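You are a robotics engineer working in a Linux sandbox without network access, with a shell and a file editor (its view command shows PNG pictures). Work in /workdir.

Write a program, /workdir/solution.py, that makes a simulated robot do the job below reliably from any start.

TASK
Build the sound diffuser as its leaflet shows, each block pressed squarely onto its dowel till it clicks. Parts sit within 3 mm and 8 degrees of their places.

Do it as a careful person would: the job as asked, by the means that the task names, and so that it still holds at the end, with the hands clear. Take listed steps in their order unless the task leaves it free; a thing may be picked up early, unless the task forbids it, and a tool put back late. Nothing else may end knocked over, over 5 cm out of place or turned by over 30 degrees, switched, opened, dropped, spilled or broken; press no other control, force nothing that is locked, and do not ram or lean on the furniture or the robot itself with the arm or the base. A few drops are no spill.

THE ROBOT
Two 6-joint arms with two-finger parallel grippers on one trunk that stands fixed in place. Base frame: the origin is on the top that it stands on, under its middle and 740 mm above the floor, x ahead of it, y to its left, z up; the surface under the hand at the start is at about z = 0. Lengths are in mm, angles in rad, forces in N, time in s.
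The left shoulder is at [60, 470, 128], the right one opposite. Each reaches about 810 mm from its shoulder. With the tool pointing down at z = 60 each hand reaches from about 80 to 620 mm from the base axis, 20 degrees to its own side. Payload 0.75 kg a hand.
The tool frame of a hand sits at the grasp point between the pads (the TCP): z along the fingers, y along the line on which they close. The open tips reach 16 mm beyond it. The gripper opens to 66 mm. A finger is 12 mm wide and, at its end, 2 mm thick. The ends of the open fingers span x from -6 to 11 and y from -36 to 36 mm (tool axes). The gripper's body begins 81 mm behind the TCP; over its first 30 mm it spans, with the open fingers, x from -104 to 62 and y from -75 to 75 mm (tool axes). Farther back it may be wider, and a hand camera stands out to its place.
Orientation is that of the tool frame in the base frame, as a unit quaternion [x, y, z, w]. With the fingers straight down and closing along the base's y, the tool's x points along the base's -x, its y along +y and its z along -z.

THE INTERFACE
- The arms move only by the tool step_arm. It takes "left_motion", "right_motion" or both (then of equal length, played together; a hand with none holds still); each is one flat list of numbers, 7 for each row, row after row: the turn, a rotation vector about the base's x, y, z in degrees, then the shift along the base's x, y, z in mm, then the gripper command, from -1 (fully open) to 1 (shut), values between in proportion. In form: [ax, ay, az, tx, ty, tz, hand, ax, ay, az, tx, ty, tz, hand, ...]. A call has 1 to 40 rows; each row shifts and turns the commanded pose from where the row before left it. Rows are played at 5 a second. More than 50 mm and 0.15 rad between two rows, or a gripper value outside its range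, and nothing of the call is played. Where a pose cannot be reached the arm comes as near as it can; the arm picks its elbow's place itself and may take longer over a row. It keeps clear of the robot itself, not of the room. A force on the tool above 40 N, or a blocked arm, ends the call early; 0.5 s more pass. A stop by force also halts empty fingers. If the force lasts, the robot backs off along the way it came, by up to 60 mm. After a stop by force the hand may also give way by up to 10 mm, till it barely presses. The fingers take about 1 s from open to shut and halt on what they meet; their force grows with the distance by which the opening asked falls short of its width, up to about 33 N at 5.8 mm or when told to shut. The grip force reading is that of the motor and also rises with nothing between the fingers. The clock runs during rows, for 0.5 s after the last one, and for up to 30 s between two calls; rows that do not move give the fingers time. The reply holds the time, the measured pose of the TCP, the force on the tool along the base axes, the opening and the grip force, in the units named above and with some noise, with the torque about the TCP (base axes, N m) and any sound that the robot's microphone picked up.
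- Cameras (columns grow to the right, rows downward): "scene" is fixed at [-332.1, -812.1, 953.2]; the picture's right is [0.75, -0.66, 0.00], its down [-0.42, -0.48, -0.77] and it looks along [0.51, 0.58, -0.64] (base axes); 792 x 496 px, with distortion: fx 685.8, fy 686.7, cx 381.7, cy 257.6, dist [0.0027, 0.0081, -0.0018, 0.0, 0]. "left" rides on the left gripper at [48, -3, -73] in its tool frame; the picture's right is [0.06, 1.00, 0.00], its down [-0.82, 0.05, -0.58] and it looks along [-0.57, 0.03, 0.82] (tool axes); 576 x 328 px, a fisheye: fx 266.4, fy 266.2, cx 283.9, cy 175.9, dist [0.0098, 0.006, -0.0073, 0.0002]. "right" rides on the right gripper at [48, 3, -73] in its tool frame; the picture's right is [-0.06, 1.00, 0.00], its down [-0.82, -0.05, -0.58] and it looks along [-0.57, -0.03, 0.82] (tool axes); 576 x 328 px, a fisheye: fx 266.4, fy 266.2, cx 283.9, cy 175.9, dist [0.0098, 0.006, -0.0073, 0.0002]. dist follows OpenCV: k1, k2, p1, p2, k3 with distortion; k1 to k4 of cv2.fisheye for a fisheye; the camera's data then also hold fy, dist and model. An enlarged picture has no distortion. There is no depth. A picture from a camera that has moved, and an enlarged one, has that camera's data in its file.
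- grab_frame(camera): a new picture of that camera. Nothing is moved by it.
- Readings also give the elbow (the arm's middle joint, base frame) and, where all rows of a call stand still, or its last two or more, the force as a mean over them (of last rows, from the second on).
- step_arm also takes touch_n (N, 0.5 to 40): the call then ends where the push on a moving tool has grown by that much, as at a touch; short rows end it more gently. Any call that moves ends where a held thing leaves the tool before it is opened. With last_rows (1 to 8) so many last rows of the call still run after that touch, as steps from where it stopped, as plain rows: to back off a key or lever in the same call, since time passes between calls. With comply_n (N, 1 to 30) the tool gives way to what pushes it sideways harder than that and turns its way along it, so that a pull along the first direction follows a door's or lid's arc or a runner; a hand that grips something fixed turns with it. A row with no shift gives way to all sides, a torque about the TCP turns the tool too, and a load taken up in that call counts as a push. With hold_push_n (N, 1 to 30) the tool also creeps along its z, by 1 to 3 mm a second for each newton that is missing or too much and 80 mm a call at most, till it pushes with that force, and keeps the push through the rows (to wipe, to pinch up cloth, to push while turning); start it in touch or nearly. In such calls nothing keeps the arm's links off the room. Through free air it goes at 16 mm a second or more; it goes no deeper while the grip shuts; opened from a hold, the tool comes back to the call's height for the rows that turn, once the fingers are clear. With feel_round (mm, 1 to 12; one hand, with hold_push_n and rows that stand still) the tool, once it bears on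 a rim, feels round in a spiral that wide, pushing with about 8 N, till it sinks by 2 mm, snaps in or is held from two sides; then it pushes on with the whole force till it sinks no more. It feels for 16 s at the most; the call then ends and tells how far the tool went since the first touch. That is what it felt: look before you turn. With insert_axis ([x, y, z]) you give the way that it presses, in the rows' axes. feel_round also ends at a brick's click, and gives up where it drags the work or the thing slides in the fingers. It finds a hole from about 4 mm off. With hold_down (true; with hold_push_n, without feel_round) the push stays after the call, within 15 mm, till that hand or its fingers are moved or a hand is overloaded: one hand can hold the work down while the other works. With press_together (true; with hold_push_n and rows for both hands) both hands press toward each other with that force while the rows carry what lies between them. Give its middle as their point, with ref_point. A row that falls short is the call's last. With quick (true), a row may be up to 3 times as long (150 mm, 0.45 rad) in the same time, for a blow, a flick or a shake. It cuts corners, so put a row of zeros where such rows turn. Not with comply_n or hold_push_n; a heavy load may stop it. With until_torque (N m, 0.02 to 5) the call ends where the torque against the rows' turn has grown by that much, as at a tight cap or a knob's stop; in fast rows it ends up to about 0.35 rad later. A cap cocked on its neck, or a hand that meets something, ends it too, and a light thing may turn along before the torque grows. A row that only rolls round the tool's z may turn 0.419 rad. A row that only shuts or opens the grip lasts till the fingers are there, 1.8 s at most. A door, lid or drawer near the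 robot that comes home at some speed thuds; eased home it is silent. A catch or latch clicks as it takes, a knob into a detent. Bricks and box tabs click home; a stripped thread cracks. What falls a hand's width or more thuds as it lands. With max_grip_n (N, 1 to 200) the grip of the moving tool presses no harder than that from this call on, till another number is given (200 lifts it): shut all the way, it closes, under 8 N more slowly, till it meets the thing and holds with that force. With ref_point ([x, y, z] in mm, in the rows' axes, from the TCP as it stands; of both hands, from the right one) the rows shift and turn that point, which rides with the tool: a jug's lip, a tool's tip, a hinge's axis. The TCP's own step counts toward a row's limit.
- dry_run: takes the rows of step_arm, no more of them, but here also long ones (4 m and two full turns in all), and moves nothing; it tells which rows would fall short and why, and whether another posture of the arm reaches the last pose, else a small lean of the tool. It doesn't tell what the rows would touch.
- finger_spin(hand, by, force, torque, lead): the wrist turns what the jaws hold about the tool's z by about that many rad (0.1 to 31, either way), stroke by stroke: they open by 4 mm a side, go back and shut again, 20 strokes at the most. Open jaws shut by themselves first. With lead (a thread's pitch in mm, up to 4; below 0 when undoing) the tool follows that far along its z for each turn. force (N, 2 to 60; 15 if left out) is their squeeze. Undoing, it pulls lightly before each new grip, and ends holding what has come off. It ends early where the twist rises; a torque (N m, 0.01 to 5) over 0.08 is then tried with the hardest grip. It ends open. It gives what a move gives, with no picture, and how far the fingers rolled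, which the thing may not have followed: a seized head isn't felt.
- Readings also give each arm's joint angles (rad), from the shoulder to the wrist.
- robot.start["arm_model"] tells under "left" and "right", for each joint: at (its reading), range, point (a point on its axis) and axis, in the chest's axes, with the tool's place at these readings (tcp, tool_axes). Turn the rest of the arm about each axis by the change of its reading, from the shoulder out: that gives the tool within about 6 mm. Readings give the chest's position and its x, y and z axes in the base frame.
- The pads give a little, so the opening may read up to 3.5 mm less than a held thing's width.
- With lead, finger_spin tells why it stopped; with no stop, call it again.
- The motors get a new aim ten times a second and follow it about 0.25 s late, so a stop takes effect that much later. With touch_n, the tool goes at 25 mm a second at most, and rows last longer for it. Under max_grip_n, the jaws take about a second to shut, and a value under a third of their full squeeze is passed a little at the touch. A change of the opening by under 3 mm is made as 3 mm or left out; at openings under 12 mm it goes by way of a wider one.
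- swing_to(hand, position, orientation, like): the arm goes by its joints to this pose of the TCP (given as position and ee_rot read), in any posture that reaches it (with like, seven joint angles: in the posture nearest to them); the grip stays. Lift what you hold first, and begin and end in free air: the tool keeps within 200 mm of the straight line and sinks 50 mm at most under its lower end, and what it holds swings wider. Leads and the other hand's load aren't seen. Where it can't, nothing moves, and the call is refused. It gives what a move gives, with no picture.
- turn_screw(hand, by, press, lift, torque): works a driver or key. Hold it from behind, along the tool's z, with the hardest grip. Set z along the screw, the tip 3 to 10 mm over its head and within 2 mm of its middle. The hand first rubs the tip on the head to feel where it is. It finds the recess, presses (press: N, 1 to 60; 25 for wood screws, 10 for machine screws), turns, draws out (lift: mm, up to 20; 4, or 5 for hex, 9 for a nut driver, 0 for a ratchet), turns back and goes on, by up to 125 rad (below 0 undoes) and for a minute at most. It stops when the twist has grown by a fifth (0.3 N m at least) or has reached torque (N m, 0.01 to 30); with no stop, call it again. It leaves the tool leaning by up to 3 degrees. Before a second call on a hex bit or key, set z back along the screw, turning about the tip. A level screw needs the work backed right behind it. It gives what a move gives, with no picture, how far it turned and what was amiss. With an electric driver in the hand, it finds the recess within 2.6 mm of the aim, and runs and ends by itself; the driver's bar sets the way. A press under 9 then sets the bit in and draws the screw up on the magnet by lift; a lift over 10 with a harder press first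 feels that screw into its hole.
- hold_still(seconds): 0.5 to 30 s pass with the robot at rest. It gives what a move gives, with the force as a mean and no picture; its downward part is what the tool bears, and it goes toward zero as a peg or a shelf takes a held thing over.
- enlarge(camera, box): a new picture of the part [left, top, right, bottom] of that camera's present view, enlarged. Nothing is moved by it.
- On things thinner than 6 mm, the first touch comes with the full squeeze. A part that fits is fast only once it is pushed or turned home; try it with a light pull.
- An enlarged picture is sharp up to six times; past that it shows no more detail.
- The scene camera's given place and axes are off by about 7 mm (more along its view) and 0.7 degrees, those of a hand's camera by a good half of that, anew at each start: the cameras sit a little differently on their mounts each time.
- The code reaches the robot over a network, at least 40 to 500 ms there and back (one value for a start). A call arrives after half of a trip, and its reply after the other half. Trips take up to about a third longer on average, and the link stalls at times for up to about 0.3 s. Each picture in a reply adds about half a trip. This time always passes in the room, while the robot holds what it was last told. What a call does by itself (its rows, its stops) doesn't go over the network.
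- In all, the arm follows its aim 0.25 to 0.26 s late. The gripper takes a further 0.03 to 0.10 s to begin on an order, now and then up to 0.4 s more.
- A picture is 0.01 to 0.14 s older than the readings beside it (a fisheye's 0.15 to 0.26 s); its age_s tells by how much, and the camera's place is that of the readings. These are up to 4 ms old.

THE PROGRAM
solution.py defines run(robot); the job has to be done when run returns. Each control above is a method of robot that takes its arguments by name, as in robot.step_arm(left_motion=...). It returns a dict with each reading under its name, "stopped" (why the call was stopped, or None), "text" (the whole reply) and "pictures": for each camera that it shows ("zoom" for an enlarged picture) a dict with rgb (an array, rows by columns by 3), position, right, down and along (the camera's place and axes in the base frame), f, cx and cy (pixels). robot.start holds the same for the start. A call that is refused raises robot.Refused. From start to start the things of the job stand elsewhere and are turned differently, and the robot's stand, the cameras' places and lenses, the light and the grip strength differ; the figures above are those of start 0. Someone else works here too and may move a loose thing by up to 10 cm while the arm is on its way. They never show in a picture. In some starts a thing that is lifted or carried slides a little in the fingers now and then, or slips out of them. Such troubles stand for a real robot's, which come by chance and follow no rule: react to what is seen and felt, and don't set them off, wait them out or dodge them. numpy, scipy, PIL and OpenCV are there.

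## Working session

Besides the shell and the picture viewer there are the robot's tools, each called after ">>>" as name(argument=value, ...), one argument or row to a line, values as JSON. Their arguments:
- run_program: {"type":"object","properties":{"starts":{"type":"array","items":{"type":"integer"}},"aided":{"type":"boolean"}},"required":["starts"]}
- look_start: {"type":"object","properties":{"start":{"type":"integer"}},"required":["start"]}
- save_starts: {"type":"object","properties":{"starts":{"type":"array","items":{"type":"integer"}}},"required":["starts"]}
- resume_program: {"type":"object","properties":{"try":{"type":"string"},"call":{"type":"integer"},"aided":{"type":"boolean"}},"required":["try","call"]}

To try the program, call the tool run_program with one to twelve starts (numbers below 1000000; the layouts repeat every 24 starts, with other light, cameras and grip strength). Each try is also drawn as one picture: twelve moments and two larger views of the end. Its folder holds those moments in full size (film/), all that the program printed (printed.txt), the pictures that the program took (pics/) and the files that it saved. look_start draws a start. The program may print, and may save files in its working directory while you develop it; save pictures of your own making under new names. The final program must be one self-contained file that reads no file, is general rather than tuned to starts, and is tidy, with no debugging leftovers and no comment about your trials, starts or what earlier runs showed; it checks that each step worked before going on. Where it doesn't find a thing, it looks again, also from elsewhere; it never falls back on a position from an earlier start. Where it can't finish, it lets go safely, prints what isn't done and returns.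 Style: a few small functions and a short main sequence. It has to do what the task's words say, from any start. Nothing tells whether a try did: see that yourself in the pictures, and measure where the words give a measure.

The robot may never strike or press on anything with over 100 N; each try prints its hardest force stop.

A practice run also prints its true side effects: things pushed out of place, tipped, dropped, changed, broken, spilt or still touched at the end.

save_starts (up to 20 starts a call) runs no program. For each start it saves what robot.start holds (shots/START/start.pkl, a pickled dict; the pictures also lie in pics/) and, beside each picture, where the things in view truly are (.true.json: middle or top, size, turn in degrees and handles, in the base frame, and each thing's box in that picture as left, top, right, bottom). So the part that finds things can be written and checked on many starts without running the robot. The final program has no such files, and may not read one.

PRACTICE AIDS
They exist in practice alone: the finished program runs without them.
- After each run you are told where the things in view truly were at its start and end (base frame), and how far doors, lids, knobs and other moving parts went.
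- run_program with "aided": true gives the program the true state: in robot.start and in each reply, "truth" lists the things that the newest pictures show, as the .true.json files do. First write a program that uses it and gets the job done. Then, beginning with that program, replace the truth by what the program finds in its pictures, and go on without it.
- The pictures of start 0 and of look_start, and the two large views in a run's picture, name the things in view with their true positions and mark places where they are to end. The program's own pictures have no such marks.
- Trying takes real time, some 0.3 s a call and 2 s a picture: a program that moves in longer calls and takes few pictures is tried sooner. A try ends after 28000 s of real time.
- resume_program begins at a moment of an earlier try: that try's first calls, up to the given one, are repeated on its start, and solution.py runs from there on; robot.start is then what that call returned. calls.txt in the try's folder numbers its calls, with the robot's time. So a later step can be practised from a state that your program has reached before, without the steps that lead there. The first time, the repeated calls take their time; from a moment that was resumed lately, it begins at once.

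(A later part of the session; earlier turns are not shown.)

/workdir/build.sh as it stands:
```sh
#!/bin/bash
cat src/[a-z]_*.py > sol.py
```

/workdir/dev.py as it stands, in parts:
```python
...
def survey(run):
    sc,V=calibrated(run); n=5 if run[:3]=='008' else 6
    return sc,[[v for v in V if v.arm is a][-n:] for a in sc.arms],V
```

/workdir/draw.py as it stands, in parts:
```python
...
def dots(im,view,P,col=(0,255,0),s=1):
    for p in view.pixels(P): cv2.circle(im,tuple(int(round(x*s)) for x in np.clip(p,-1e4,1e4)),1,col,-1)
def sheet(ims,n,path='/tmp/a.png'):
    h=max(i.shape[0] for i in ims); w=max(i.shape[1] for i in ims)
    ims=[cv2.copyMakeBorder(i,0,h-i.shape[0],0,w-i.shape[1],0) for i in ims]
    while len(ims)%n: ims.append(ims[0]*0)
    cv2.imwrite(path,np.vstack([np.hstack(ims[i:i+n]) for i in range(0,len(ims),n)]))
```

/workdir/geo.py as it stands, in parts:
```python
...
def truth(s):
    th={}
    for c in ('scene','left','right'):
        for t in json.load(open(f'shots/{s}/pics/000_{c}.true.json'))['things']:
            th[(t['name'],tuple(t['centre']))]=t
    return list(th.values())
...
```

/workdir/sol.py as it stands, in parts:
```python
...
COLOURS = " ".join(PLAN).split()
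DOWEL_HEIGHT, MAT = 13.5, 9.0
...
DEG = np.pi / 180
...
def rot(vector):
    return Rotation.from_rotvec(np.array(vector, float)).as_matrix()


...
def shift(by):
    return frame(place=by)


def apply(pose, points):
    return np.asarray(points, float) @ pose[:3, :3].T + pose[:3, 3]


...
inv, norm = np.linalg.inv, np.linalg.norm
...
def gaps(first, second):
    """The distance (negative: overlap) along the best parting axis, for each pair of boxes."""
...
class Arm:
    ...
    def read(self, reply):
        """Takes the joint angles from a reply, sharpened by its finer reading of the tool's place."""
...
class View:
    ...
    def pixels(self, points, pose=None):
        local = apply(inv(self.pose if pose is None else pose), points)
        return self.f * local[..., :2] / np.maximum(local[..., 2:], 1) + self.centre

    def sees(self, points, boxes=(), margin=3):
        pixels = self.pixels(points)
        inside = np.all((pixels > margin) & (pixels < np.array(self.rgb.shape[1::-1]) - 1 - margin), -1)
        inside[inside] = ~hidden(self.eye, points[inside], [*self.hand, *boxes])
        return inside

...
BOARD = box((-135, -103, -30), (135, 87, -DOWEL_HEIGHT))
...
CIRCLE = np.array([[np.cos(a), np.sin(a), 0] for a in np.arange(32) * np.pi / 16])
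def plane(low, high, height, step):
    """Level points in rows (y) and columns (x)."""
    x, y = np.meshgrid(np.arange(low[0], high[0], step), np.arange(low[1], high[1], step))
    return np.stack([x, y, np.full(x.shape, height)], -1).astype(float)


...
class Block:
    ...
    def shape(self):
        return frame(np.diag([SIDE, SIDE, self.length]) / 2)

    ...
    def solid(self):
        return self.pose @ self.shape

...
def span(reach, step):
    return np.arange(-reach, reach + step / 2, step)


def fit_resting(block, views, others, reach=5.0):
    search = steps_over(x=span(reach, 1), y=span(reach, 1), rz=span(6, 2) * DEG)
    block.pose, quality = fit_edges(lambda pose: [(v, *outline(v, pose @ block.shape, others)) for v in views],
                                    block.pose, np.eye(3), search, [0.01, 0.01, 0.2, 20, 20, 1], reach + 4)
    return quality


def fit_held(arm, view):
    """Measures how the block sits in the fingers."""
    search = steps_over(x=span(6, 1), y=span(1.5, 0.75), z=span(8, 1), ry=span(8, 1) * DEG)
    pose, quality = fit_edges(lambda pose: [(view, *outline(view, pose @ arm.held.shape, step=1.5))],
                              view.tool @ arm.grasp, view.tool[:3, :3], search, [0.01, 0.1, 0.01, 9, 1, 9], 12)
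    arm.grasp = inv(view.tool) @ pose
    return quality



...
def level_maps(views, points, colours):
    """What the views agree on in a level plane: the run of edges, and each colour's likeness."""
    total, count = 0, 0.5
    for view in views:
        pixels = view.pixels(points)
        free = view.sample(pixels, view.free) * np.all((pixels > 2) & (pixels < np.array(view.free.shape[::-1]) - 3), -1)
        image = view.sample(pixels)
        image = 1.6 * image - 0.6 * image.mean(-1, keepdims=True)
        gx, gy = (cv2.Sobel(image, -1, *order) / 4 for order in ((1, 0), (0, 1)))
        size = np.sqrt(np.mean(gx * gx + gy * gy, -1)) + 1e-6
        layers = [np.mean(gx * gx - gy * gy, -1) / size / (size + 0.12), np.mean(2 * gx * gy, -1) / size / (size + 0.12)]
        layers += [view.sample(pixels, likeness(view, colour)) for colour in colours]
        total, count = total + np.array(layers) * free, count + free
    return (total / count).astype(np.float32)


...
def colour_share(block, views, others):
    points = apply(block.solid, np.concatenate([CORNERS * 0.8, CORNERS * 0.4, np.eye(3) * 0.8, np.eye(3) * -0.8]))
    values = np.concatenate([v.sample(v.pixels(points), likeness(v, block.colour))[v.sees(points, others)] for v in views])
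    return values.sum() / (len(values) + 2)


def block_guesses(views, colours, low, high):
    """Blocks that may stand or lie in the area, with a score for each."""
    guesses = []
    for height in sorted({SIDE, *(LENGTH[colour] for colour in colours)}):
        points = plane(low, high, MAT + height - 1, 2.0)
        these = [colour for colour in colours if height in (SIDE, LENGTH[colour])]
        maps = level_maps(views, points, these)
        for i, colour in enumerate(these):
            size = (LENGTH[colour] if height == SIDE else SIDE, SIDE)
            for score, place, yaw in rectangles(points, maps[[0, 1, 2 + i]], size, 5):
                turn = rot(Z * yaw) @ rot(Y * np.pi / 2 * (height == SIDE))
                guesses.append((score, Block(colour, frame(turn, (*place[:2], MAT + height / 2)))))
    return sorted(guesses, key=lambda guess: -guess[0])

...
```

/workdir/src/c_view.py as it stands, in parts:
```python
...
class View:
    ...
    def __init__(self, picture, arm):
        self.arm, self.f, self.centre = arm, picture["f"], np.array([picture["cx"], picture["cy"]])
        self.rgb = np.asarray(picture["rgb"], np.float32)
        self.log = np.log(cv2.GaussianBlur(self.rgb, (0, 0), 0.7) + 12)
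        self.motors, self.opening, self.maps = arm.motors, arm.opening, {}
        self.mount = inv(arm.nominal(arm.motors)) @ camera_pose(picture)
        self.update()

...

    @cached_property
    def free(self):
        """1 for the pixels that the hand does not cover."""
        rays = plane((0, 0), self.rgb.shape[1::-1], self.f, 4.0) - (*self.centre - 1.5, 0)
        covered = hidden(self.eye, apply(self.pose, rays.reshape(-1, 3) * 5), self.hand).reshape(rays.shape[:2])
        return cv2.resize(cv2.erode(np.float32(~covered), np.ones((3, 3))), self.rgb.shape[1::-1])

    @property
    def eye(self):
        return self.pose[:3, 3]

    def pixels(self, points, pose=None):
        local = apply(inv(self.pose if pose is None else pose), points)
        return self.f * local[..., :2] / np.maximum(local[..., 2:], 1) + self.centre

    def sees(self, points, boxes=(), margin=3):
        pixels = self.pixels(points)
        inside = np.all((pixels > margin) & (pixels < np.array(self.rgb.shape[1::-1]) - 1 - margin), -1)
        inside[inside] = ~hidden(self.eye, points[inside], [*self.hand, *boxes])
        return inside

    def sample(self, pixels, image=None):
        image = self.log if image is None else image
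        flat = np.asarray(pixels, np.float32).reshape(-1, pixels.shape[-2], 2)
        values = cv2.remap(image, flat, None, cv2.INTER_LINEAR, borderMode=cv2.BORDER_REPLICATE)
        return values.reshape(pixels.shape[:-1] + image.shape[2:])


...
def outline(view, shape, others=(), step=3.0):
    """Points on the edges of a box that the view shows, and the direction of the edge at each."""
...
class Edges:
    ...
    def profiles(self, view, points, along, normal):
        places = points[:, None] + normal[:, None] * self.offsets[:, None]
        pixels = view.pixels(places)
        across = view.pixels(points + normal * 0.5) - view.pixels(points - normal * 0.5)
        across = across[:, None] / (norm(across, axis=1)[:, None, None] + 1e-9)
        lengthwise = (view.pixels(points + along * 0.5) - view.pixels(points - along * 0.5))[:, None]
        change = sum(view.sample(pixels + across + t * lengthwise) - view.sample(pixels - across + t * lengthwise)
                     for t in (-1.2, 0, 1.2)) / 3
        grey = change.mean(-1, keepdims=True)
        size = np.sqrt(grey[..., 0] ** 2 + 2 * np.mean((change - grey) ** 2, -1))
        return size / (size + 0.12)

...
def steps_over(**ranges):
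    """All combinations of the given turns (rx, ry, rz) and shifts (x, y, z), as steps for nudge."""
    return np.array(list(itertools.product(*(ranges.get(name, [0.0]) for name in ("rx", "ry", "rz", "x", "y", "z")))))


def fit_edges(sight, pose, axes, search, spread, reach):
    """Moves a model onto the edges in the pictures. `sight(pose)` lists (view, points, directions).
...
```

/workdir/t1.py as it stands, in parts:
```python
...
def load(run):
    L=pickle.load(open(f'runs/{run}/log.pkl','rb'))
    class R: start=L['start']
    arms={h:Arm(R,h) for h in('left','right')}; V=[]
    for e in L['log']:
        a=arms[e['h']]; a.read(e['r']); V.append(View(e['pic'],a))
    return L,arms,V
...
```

```bash
cd /workdir && python3 - <<'E'
s=open('src/e_blocks.py').read()
a=s.index('def fit_resting'); b=s.index('def fit_held')
s=s[:a]+'''def fit_resting(block, views, others, reach=4.0, tilt=0):
    """Moves the block onto its edges in the pictures; with `tilt`, it may lean by so many degrees."""
    def sight(pose):
        return [(view, *outline(view, pose @ block.shape, others)) for view in views]

    if tilt:
        search = steps_over(x=span(reach, 2), y=span(reach, 2), z=span(6, 2), rx=span(tilt, 4) * DEG,
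                            ry=span(tilt, 4) * DEG, rz=span(4, 4) * DEG)
        block.pose, _ = fit_edges(sight, block.pose, np.eye(3), search, [0.2, 0.2, 0.2, 20, 20, 20], reach + 14)
    search = steps_over(x=span(reach, 1), y=span(reach, 1), z=span(2, 2) * (len(views) > 1), rz=span(6, 2) * DEG)
    spread = [0.1, 0.1, 0.2, 20, 20, 5] if tilt else [0.004, 0.004, 0.2, 20, 20, 0.6]
    block.pose, quality = fit_edges(sight, block.pose, np.eye(3), search, spread, reach + 4)
    return quality


'''+s[b:]
s+='''

def find_blocks(views, fixed, wanted):
    """The loose blocks that the pictures show; `wanted` lists their colours, `fixed` holds other boxes."""
    def rate(block, **options):
        others = [*fixed, *(b.solid for b in found if b is not block)]
        return fit_resting(block, views, others, **options) * colour_share(block, views, others) ** 2

    def collides(block, boxes):
        return len(boxes) and gaps(block.solid[None], np.array(boxes)).min() < -8

    found = []
    guesses = [b for score, b in block_guesses(views, sorted(set(wanted))) if score > 0.07 and not collides(b, fixed)]
    while guesses:
        rivals = [b for b in guesses if b.colour == guesses[0].colour and collides(b, [guesses[0].solid])][:3]
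        merit, block = max(((rate(b) * (1 + 0.1 * b.standing), b) for b in rivals), key=lambda pair: pair[0])
        guesses = [b for b in guesses if b not in rivals]
        if merit > 0.1:
            found.append(block)
            full = sum(b.colour == block.colour for b in found) == wanted.count(block.colour)
            guesses = [b for b in guesses if not collides(b, [block.solid]) and not (full and b.colour == block.colour)]
    for block in found:
        level, pose = rate(block), block.pose
        block.merit = level
        leaning = rate(block, tilt=16)
        if leaning < 1.15 * level:
            block.pose = pose
        block.merit2 = leaning
    return found
'''
s=s.replace('''    @property
    def place(self):
        return self.pose[:3, 3]
''','''    @property
    def place(self):
        return self.pose[:3, 3]

    @property
    def standing(self):
        return abs(self.pose[2, 2]) > 0.7
''')
s=s.replace("def block_guesses(views, colours, low, high):","def block_guesses(views, colours):").replace("plane(low, high, MAT + height - 1, 2.0)","plane((60, -640), (600, 640), MAT + height - 1, 2.0)").replace("size, 5):","size, 8):")
s=s.replace('''        free = view.sample(pixels, view.free) * np.all((pixels > 2) & (pixels < np.array(view.free.shape[::-1]) - 3), -1)
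''','''        free = view.sample(pixels, view.free)
''')
open('src/e_blocks.py','w').write(s)
s=open('src/c_view.py').read()
s=s.replace("cv2.erode(np.float32(~covered), np.ones((3, 3)))","cv2.erode(np.float32(~covered), np.ones((3, 3)), borderValue=0)")
open('src/c_view.py','w').write(s)
E
./build.sh; cat > p8.py <<'E'
import sys,time; sys.path.insert(0,'/workdir')
from sol import *; import dev,pickle,draw,geo
np.set_printoptions(suppress=True,linewidth=250,precision=1)
for run in sys.argv[1:] or dev.SURVEYS:
    sc,O,V=dev.survey(run); t=time.time(); T=[t for t in geo.truth(int(run.split('start')[1])%24) if 'block' in t['name']]
    F=find_blocks(O[0]+O[1],[sc.panel@BOARD],COLOURS); out=[]
    for b in F:
        u=min((u for u in T if b.colour in u['name']),key=lambda u:norm(b.place-u['centre'])); d=b.place-u['centre']
        tilt=np.arccos(abs(b.pose[2,2]))/DEG
        odd=norm(d[:2])>13 or abs(d[2])>4 or abs(tilt-u['tilt'])>3 or b.merit<.25 or b.merit2>1.1*b.merit
        out.append('%s%.2f'%(b.colour[0],b.merit)+('/%.2f%s t%d/%d'%(b.merit2,d,tilt,u['tilt']) if odd else ''))
    print(run,round(time.time()-t,1),len(F),' '.join(out),flush=True)
    pickle.dump([(b.colour,b.pose) for b in F],open(f'runs/{run}/blocks.pkl','wb'))
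E
python3 p8.py
```

```text
013_start3 20.0 14 y0.53 y0.55 y0.69 r0.54 r0.57 t0.55 r0.71 t0.54 w0.27/0.45[ 6.7 -4.3  0.8] t12/14 w0.39 b0.55 t0.46 b0.47 b0.42
013_start4 18.6 15 y0.66 r0.65 w0.40 t0.59 t0.56 r0.61 r0.67 t0.52 w0.34 y0.38/0.66[-7.5 -2.4  0.3] t15/18 b0.49 y0.56 b0.47 b0.57/0.57[-16.    3.1   1.4] t89/90 w0.12/0.19[ 322.4 -770.9    5.2] t87/0
013_start10 18.6 15 y0.66 y0.65 y0.52 r0.51 r0.76 t0.55 t0.50 t0.49 r0.65 w0.34 b0.60 w0.30 b0.45 b0.47 w0.36/0.40[-4.4  1.4  0.3] t0/0
013_start15 17.8 15 r0.66 t0.53 y0.53 y0.67 w0.21/0.28[-6.4  4.7 -4.7] t1/0 t0.57 y0.53/0.59[-0.3  3.4  1.9] t0/0 b0.46 r0.32 t0.29/0.33[-2.6  1.5  1.9] t89/90 w0.32 w0.26/0.31[-7.4  1.4  0. ] t1/0 r0.29 b0.29 b0.19/0.28[-7.6  7.8 -3.6] t87/90
013_start17 17.9 15 y0.64 y0.55 w0.39 y0.57 t0.59 r0.60 w0.37 r0.61 t0.46 r0.56 t0.48 b0.48 b0.47/0.55[-1.3 -2.7  2.4] t89/90 b0.57 w0.38
013_start18 17.8 15 w0.50 r0.54 y0.55 y0.60 t0.49 t0.51 y0.48 r0.47 t0.55 r0.72 w0.44 b0.44 b0.56 b0.47 w0.47
013_start21 18.9 15 w0.37 w0.40 y0.59 y0.73 r0.71 w0.38 r0.61 r0.52 t0.54 t0.65 t0.54 y0.54 b0.54 b0.49 b0.45
013_start23 16.9 15 y0.68 y0.50/0.56[ 4.3  3.6 -1.2] t0/0 w0.41 y0.54 t0.51 r0.66 t0.54 t0.49 r0.50 r0.44/0.52[ 6.7  3.  -0.6] t85/85 w0.38 b0.51/0.60[ 5.5  4.4 -1.3] t89/90 b0.48 b0.55 w0.48
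008_start1 15.0 15 y0.51 r0.68 w0.39 w0.40 t0.54 t0.57 y0.60 y0.60 r0.72 b0.58 b0.57 b0.56 r0.61 w0.41/0.46[3.4 0.4 0.1] t0/0 t0.25/0.44[ 6.6  0.2 -1.5] t86/88
```

```bash
cd /workdir && python3 - <<'E'
s=open('src/c_view.py').read()
s=s.replace('''        self.rgb = np.asarray(picture["rgb"], np.float32)
        self.log = np.log(cv2.GaussianBlur(self.rgb, (0, 0), 0.7) + 12)
''','''        self.rgb = cv2.GaussianBlur(np.asarray(picture["rgb"], np.float32), (0, 0), 0.7)
        self.log, self.level = np.log(self.rgb + 12), cv2.GaussianBlur(self.rgb, (0, 0), 6) + 12
''')
s=s.replace('''        change = sum(view.sample(pixels + across + t * lengthwise) - view.sample(pixels - across + t * lengthwise)
                     for t in (-1.2, 0, 1.2)) / 3
''','''        change = sum(side * view.sample(pixels + side * across + t * lengthwise, view.rgb)
                     for side in (-1, 1) for t in (-1.2, 0, 1.2)) / 3 / view.sample(pixels, view.level)
''')
open('src/c_view.py','w').write(s)
E
./build.sh; python3 p8.py 013_start3 013_start4 013_start10; cat > p9.py <<'E'
import sys; sys.path.insert(0,'/workdir')
from sol import *; import dev,draw,pickle
run=sys.argv[1]; sc,O,V=dev.survey(run); B=[Block(c,p) for c,p in pickle.load(open(f'runs/{run}/blocks.pkl','rb'))]
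ims=[]
for v in O[0]+O[1]:
    im=draw.img(v,.8,.62)
    for b in B: draw.dots(im,v,outline(v,b.solid,[o.solid for o in B if o is not b],7)[0],s=.62)
    ims.append(im)
draw.sheet(ims,4)
E
python3 p9.py 013_start4
```

```text
013_start3 17.5 14 y0.52 y0.55 y0.73 r0.57 r0.56 t0.55 r0.73 t0.56 w0.23/0.41[ 6.7 -4.4  0.8] t13/14 w0.39 b0.56 t0.48 b0.47 b0.45
013_start4 18.2 15 y0.71 r0.62 w0.39 t0.58 t0.58 r0.66 r0.67 t0.53 w0.32 y0.36/0.68[-7.7 -2.1  0.3] t15/18 b0.49 y0.59 b0.48 b0.53/0.52[-16.6   3.3   1.4] t89/90 w0.10/0.10[ 314.7 -708.5   -3.7] t0/0
013_start10 17.0 15 y0.63 y0.64 y0.52 r0.53 r0.75 t0.54 t0.48 t0.50 r0.68 w0.33 b0.62 w0.31 b0.46 b0.49 w0.34
```

View /tmp/a.png

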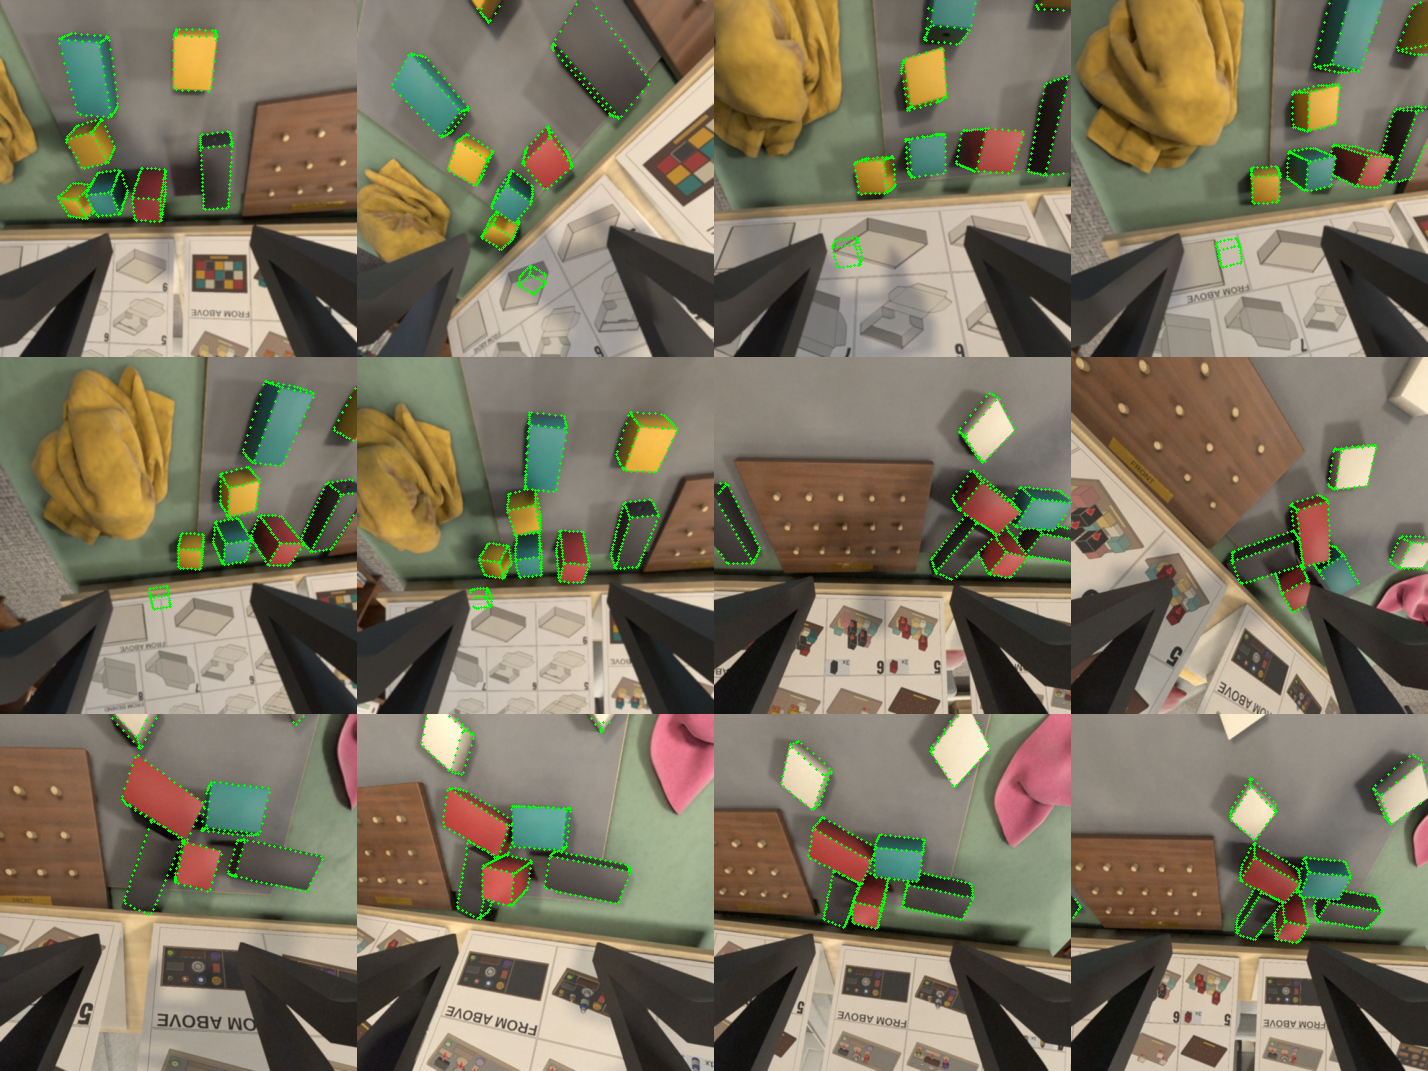

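```bash
cd /workdir && cat > p10.py <<'E'
import sys; sys.path.insert(0,'/workdir')
from sol import *; import dev,draw,pickle
np.set_printoptions(suppress=True,linewidth=250,precision=2)
ims=[]
for run in ['013_start4','013_start10','013_start21','013_start23']:
    sc,O,V=dev.survey(run); W=O[0]+O[1]+V[:9]
    def emap(yaw,xs,zs):
        ys=np.arange(-450,450,12.); tot=0;cnt=.5
        P=np.stack(np.broadcast_arrays(xs[None,:,None],ys[None,None,:],zs[:,None,None]),-1).astype(float)@rot(Z*yaw).T
        for v in W:
            p=v.pixels(P); al=v.pixels(P+rot(Z*yaw)@Y)-p; n=al[...,::-1]*(1,-1)/(norm(al,axis=-1,keepdims=True)+1e-9)
            f=v.sample(p,v.free); s=norm(v.sample(p+n)-v.sample(p-n),axis=-1)/1.7
            tot=tot+(f*s/(s+.12)).sum(-1); cnt=cnt+f.sum(-1)
        return tot/cnt
    yaw=max(np.arange(-4,4.1,.5)*DEG,key=lambda y:emap(y,np.arange(490,580,1.5),np.arange(70,110,3.)).max())
    xs,zs=np.arange(480,640,1.),np.arange(180,0,-1.); m=emap(yaw,xs,zs)
    pk=np.argwhere((m==maximum_filter(m,5))&(m>.3)); print(run,yaw/DEG,sorted([(round(float(m[i,j]),2),int(xs[j]),int(zs[i])) for i,j in pk])[::-1][:8])
    ims.append(cv2.resize((np.clip(m/.6,0,1)*255).astype('u1'),None,fx=2.5,fy=2.5))
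v=O[1][4]; ims2=cv2.resize(draw.img(v)[300:480,200:360],None,fx=2.5,fy=2.5)
draw.sheet([cv2.cvtColor(i,cv2.COLOR_GRAY2BGR) for i in ims]+[ims2],5)
E
python3 p10.py
```

```text
013_start4 0.0 [(0.75, 482, 86), (0.64, 482, 102), (0.58, 517, 16), (0.58, 514, 21), (0.54, 500, 38), (0.54, 492, 105), (0.54, 490, 109), (0.52, 527, 18)]
013_start10 0.0 [(0.73, 487, 85), (0.62, 531, 1), (0.61, 523, 9), (0.6, 487, 100), (0.56, 518, 27), (0.56, 518, 22), (0.56, 514, 31), (0.54, 522, 24)]
013_start21 0.5 [(0.78, 539, 83), (0.7, 594, 3), (0.69, 582, 1), (0.64, 548, 105), (0.64, 539, 99), (0.61, 577, 14), (0.6, 573, 22), (0.59, 565, 26)]
013_start23 1.0 [(0.77, 542, 85), (0.65, 598, 5), (0.62, 588, 1), (0.61, 580, 16), (0.6, 584, 9), (0.6, 577, 23), (0.6, 551, 103), (0.59, 555, 99)]
```

View /tmp/a.png

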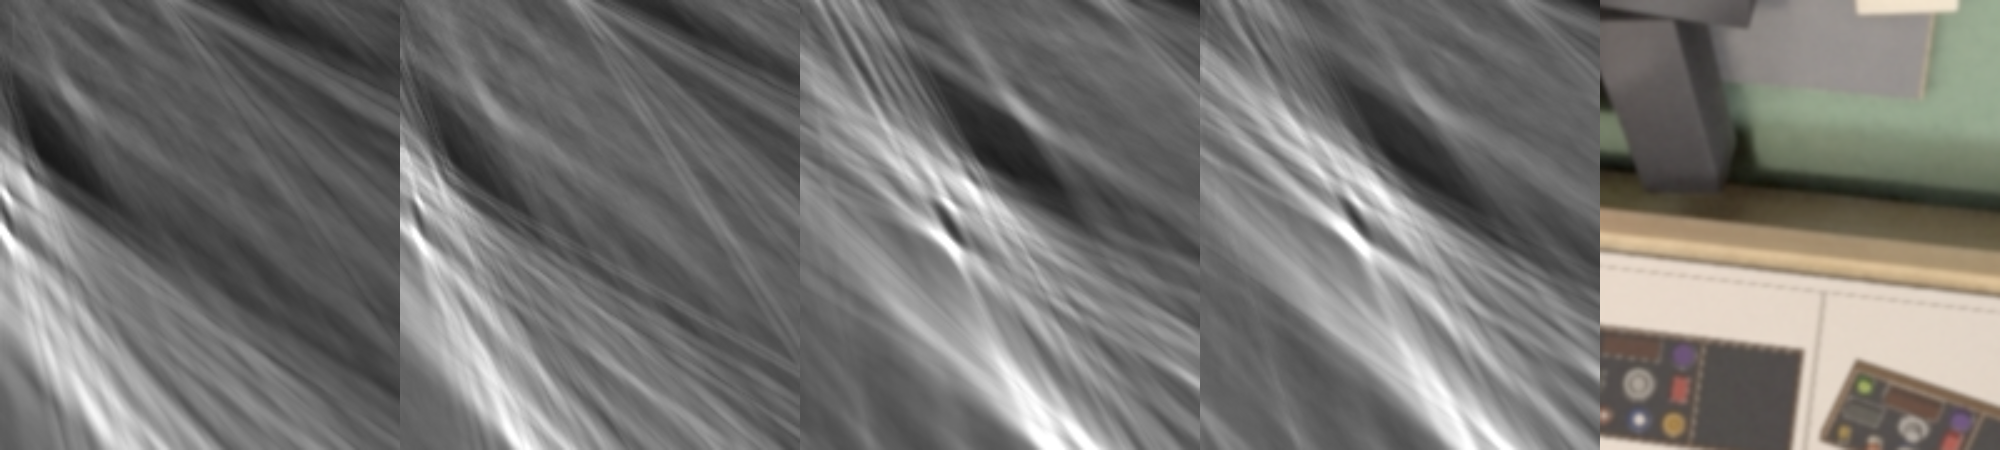

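```bash
cd /workdir
python3 p8.py >/dev/null; cat > p11.py <<'E'
import sys; sys.path.insert(0,'/workdir')
from sol import *; import dev,draw,pickle
rows=[]
for run in dev.SURVEYS:
    sc,O,V=dev.survey(run); B=[Block(c,p) for c,p in pickle.load(open(f'runs/{run}/blocks.pkl','rb'))]; row=[]
    for b in sorted(B,key=lambda b:b.colour):
        if b.standing or b.colour=='white': continue
        pair=[]
        for e in (-1,1):
            F=b.pose@shift((0,0,e*b.length/2)); pts=apply(F,plane((-22,-22),(22,22),0,.5)); best=None
            for v in V:
                ray=v.eye-F[:3,3]; c=e*ray@F[:3,2]/norm(ray); q=c*v.f/norm(ray)
                if c>.15 and v.sees(apply(F,CIRCLE*12+Z*e),[o.solid for o in B if o is not b]).all() and (best is None or q>best[0]): best=(q,v)
            if best is None: im=np.full((88,88,3),255,'u1')
            else:
                v=best[1]; im=v.sample(v.pixels(pts),v.rgb)[...,::-1]; im=np.ascontiguousarray(np.clip(im/np.median(im.max(-1))*140,0,255).astype('u1')); cv2.putText(im,'%.1f'%best[0],(2,12),0,.4,(255,255,0))
            pair.append(im)
        row.append(cv2.copyMakeBorder(np.hstack(pair),0,3,0,8,0))
    rows+=row+[row[0]*0]*(9-len(row))
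draw.sheet(rows,9)
E
python3 p11.py
```

```text
(no output)
```

View /tmp/a.png

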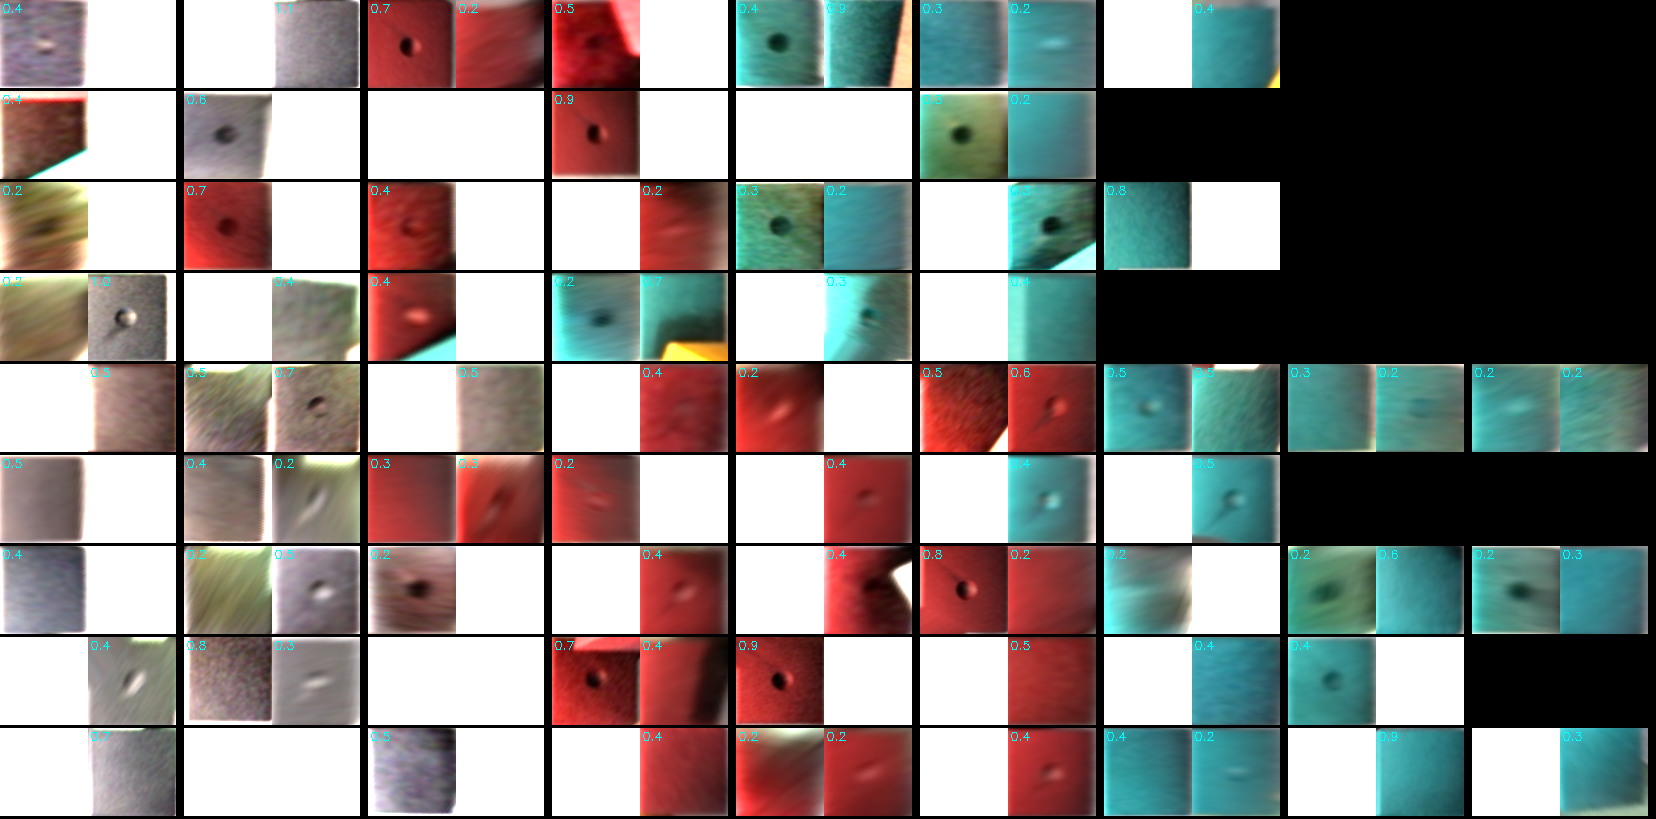

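```bash
cd /workdir; ls; wc -l src/*.py
```

```text
__pycache__
build.sh
cal1.py
cal2.py
cal3.py
cal4.py
cal5.py
dev.py
draw.py
exp.py
geo.py
k1.py
k2.py
k3.py
k4.py
kin.py
p1.py
p10.py
p11.py
p2.py
p3.py
p4.py
p5.py
p6.py
p7.py
p8.py
p9.py
pics
plot.py
runs
shots
show.py
sol.py
solution.py
src
start0
t1.py
t2.py
t3.py
tab.py
true_views.pkl
v1.py
v2.py
v3.py
  119 src/a_geo.py
  161 src/b_arm.py
  158 src/c_view.py
  110 src/d_panel.py
  160 src/e_blocks.py
  114 src/f_world.py
   61 src/g_survey.py
  883 total
```

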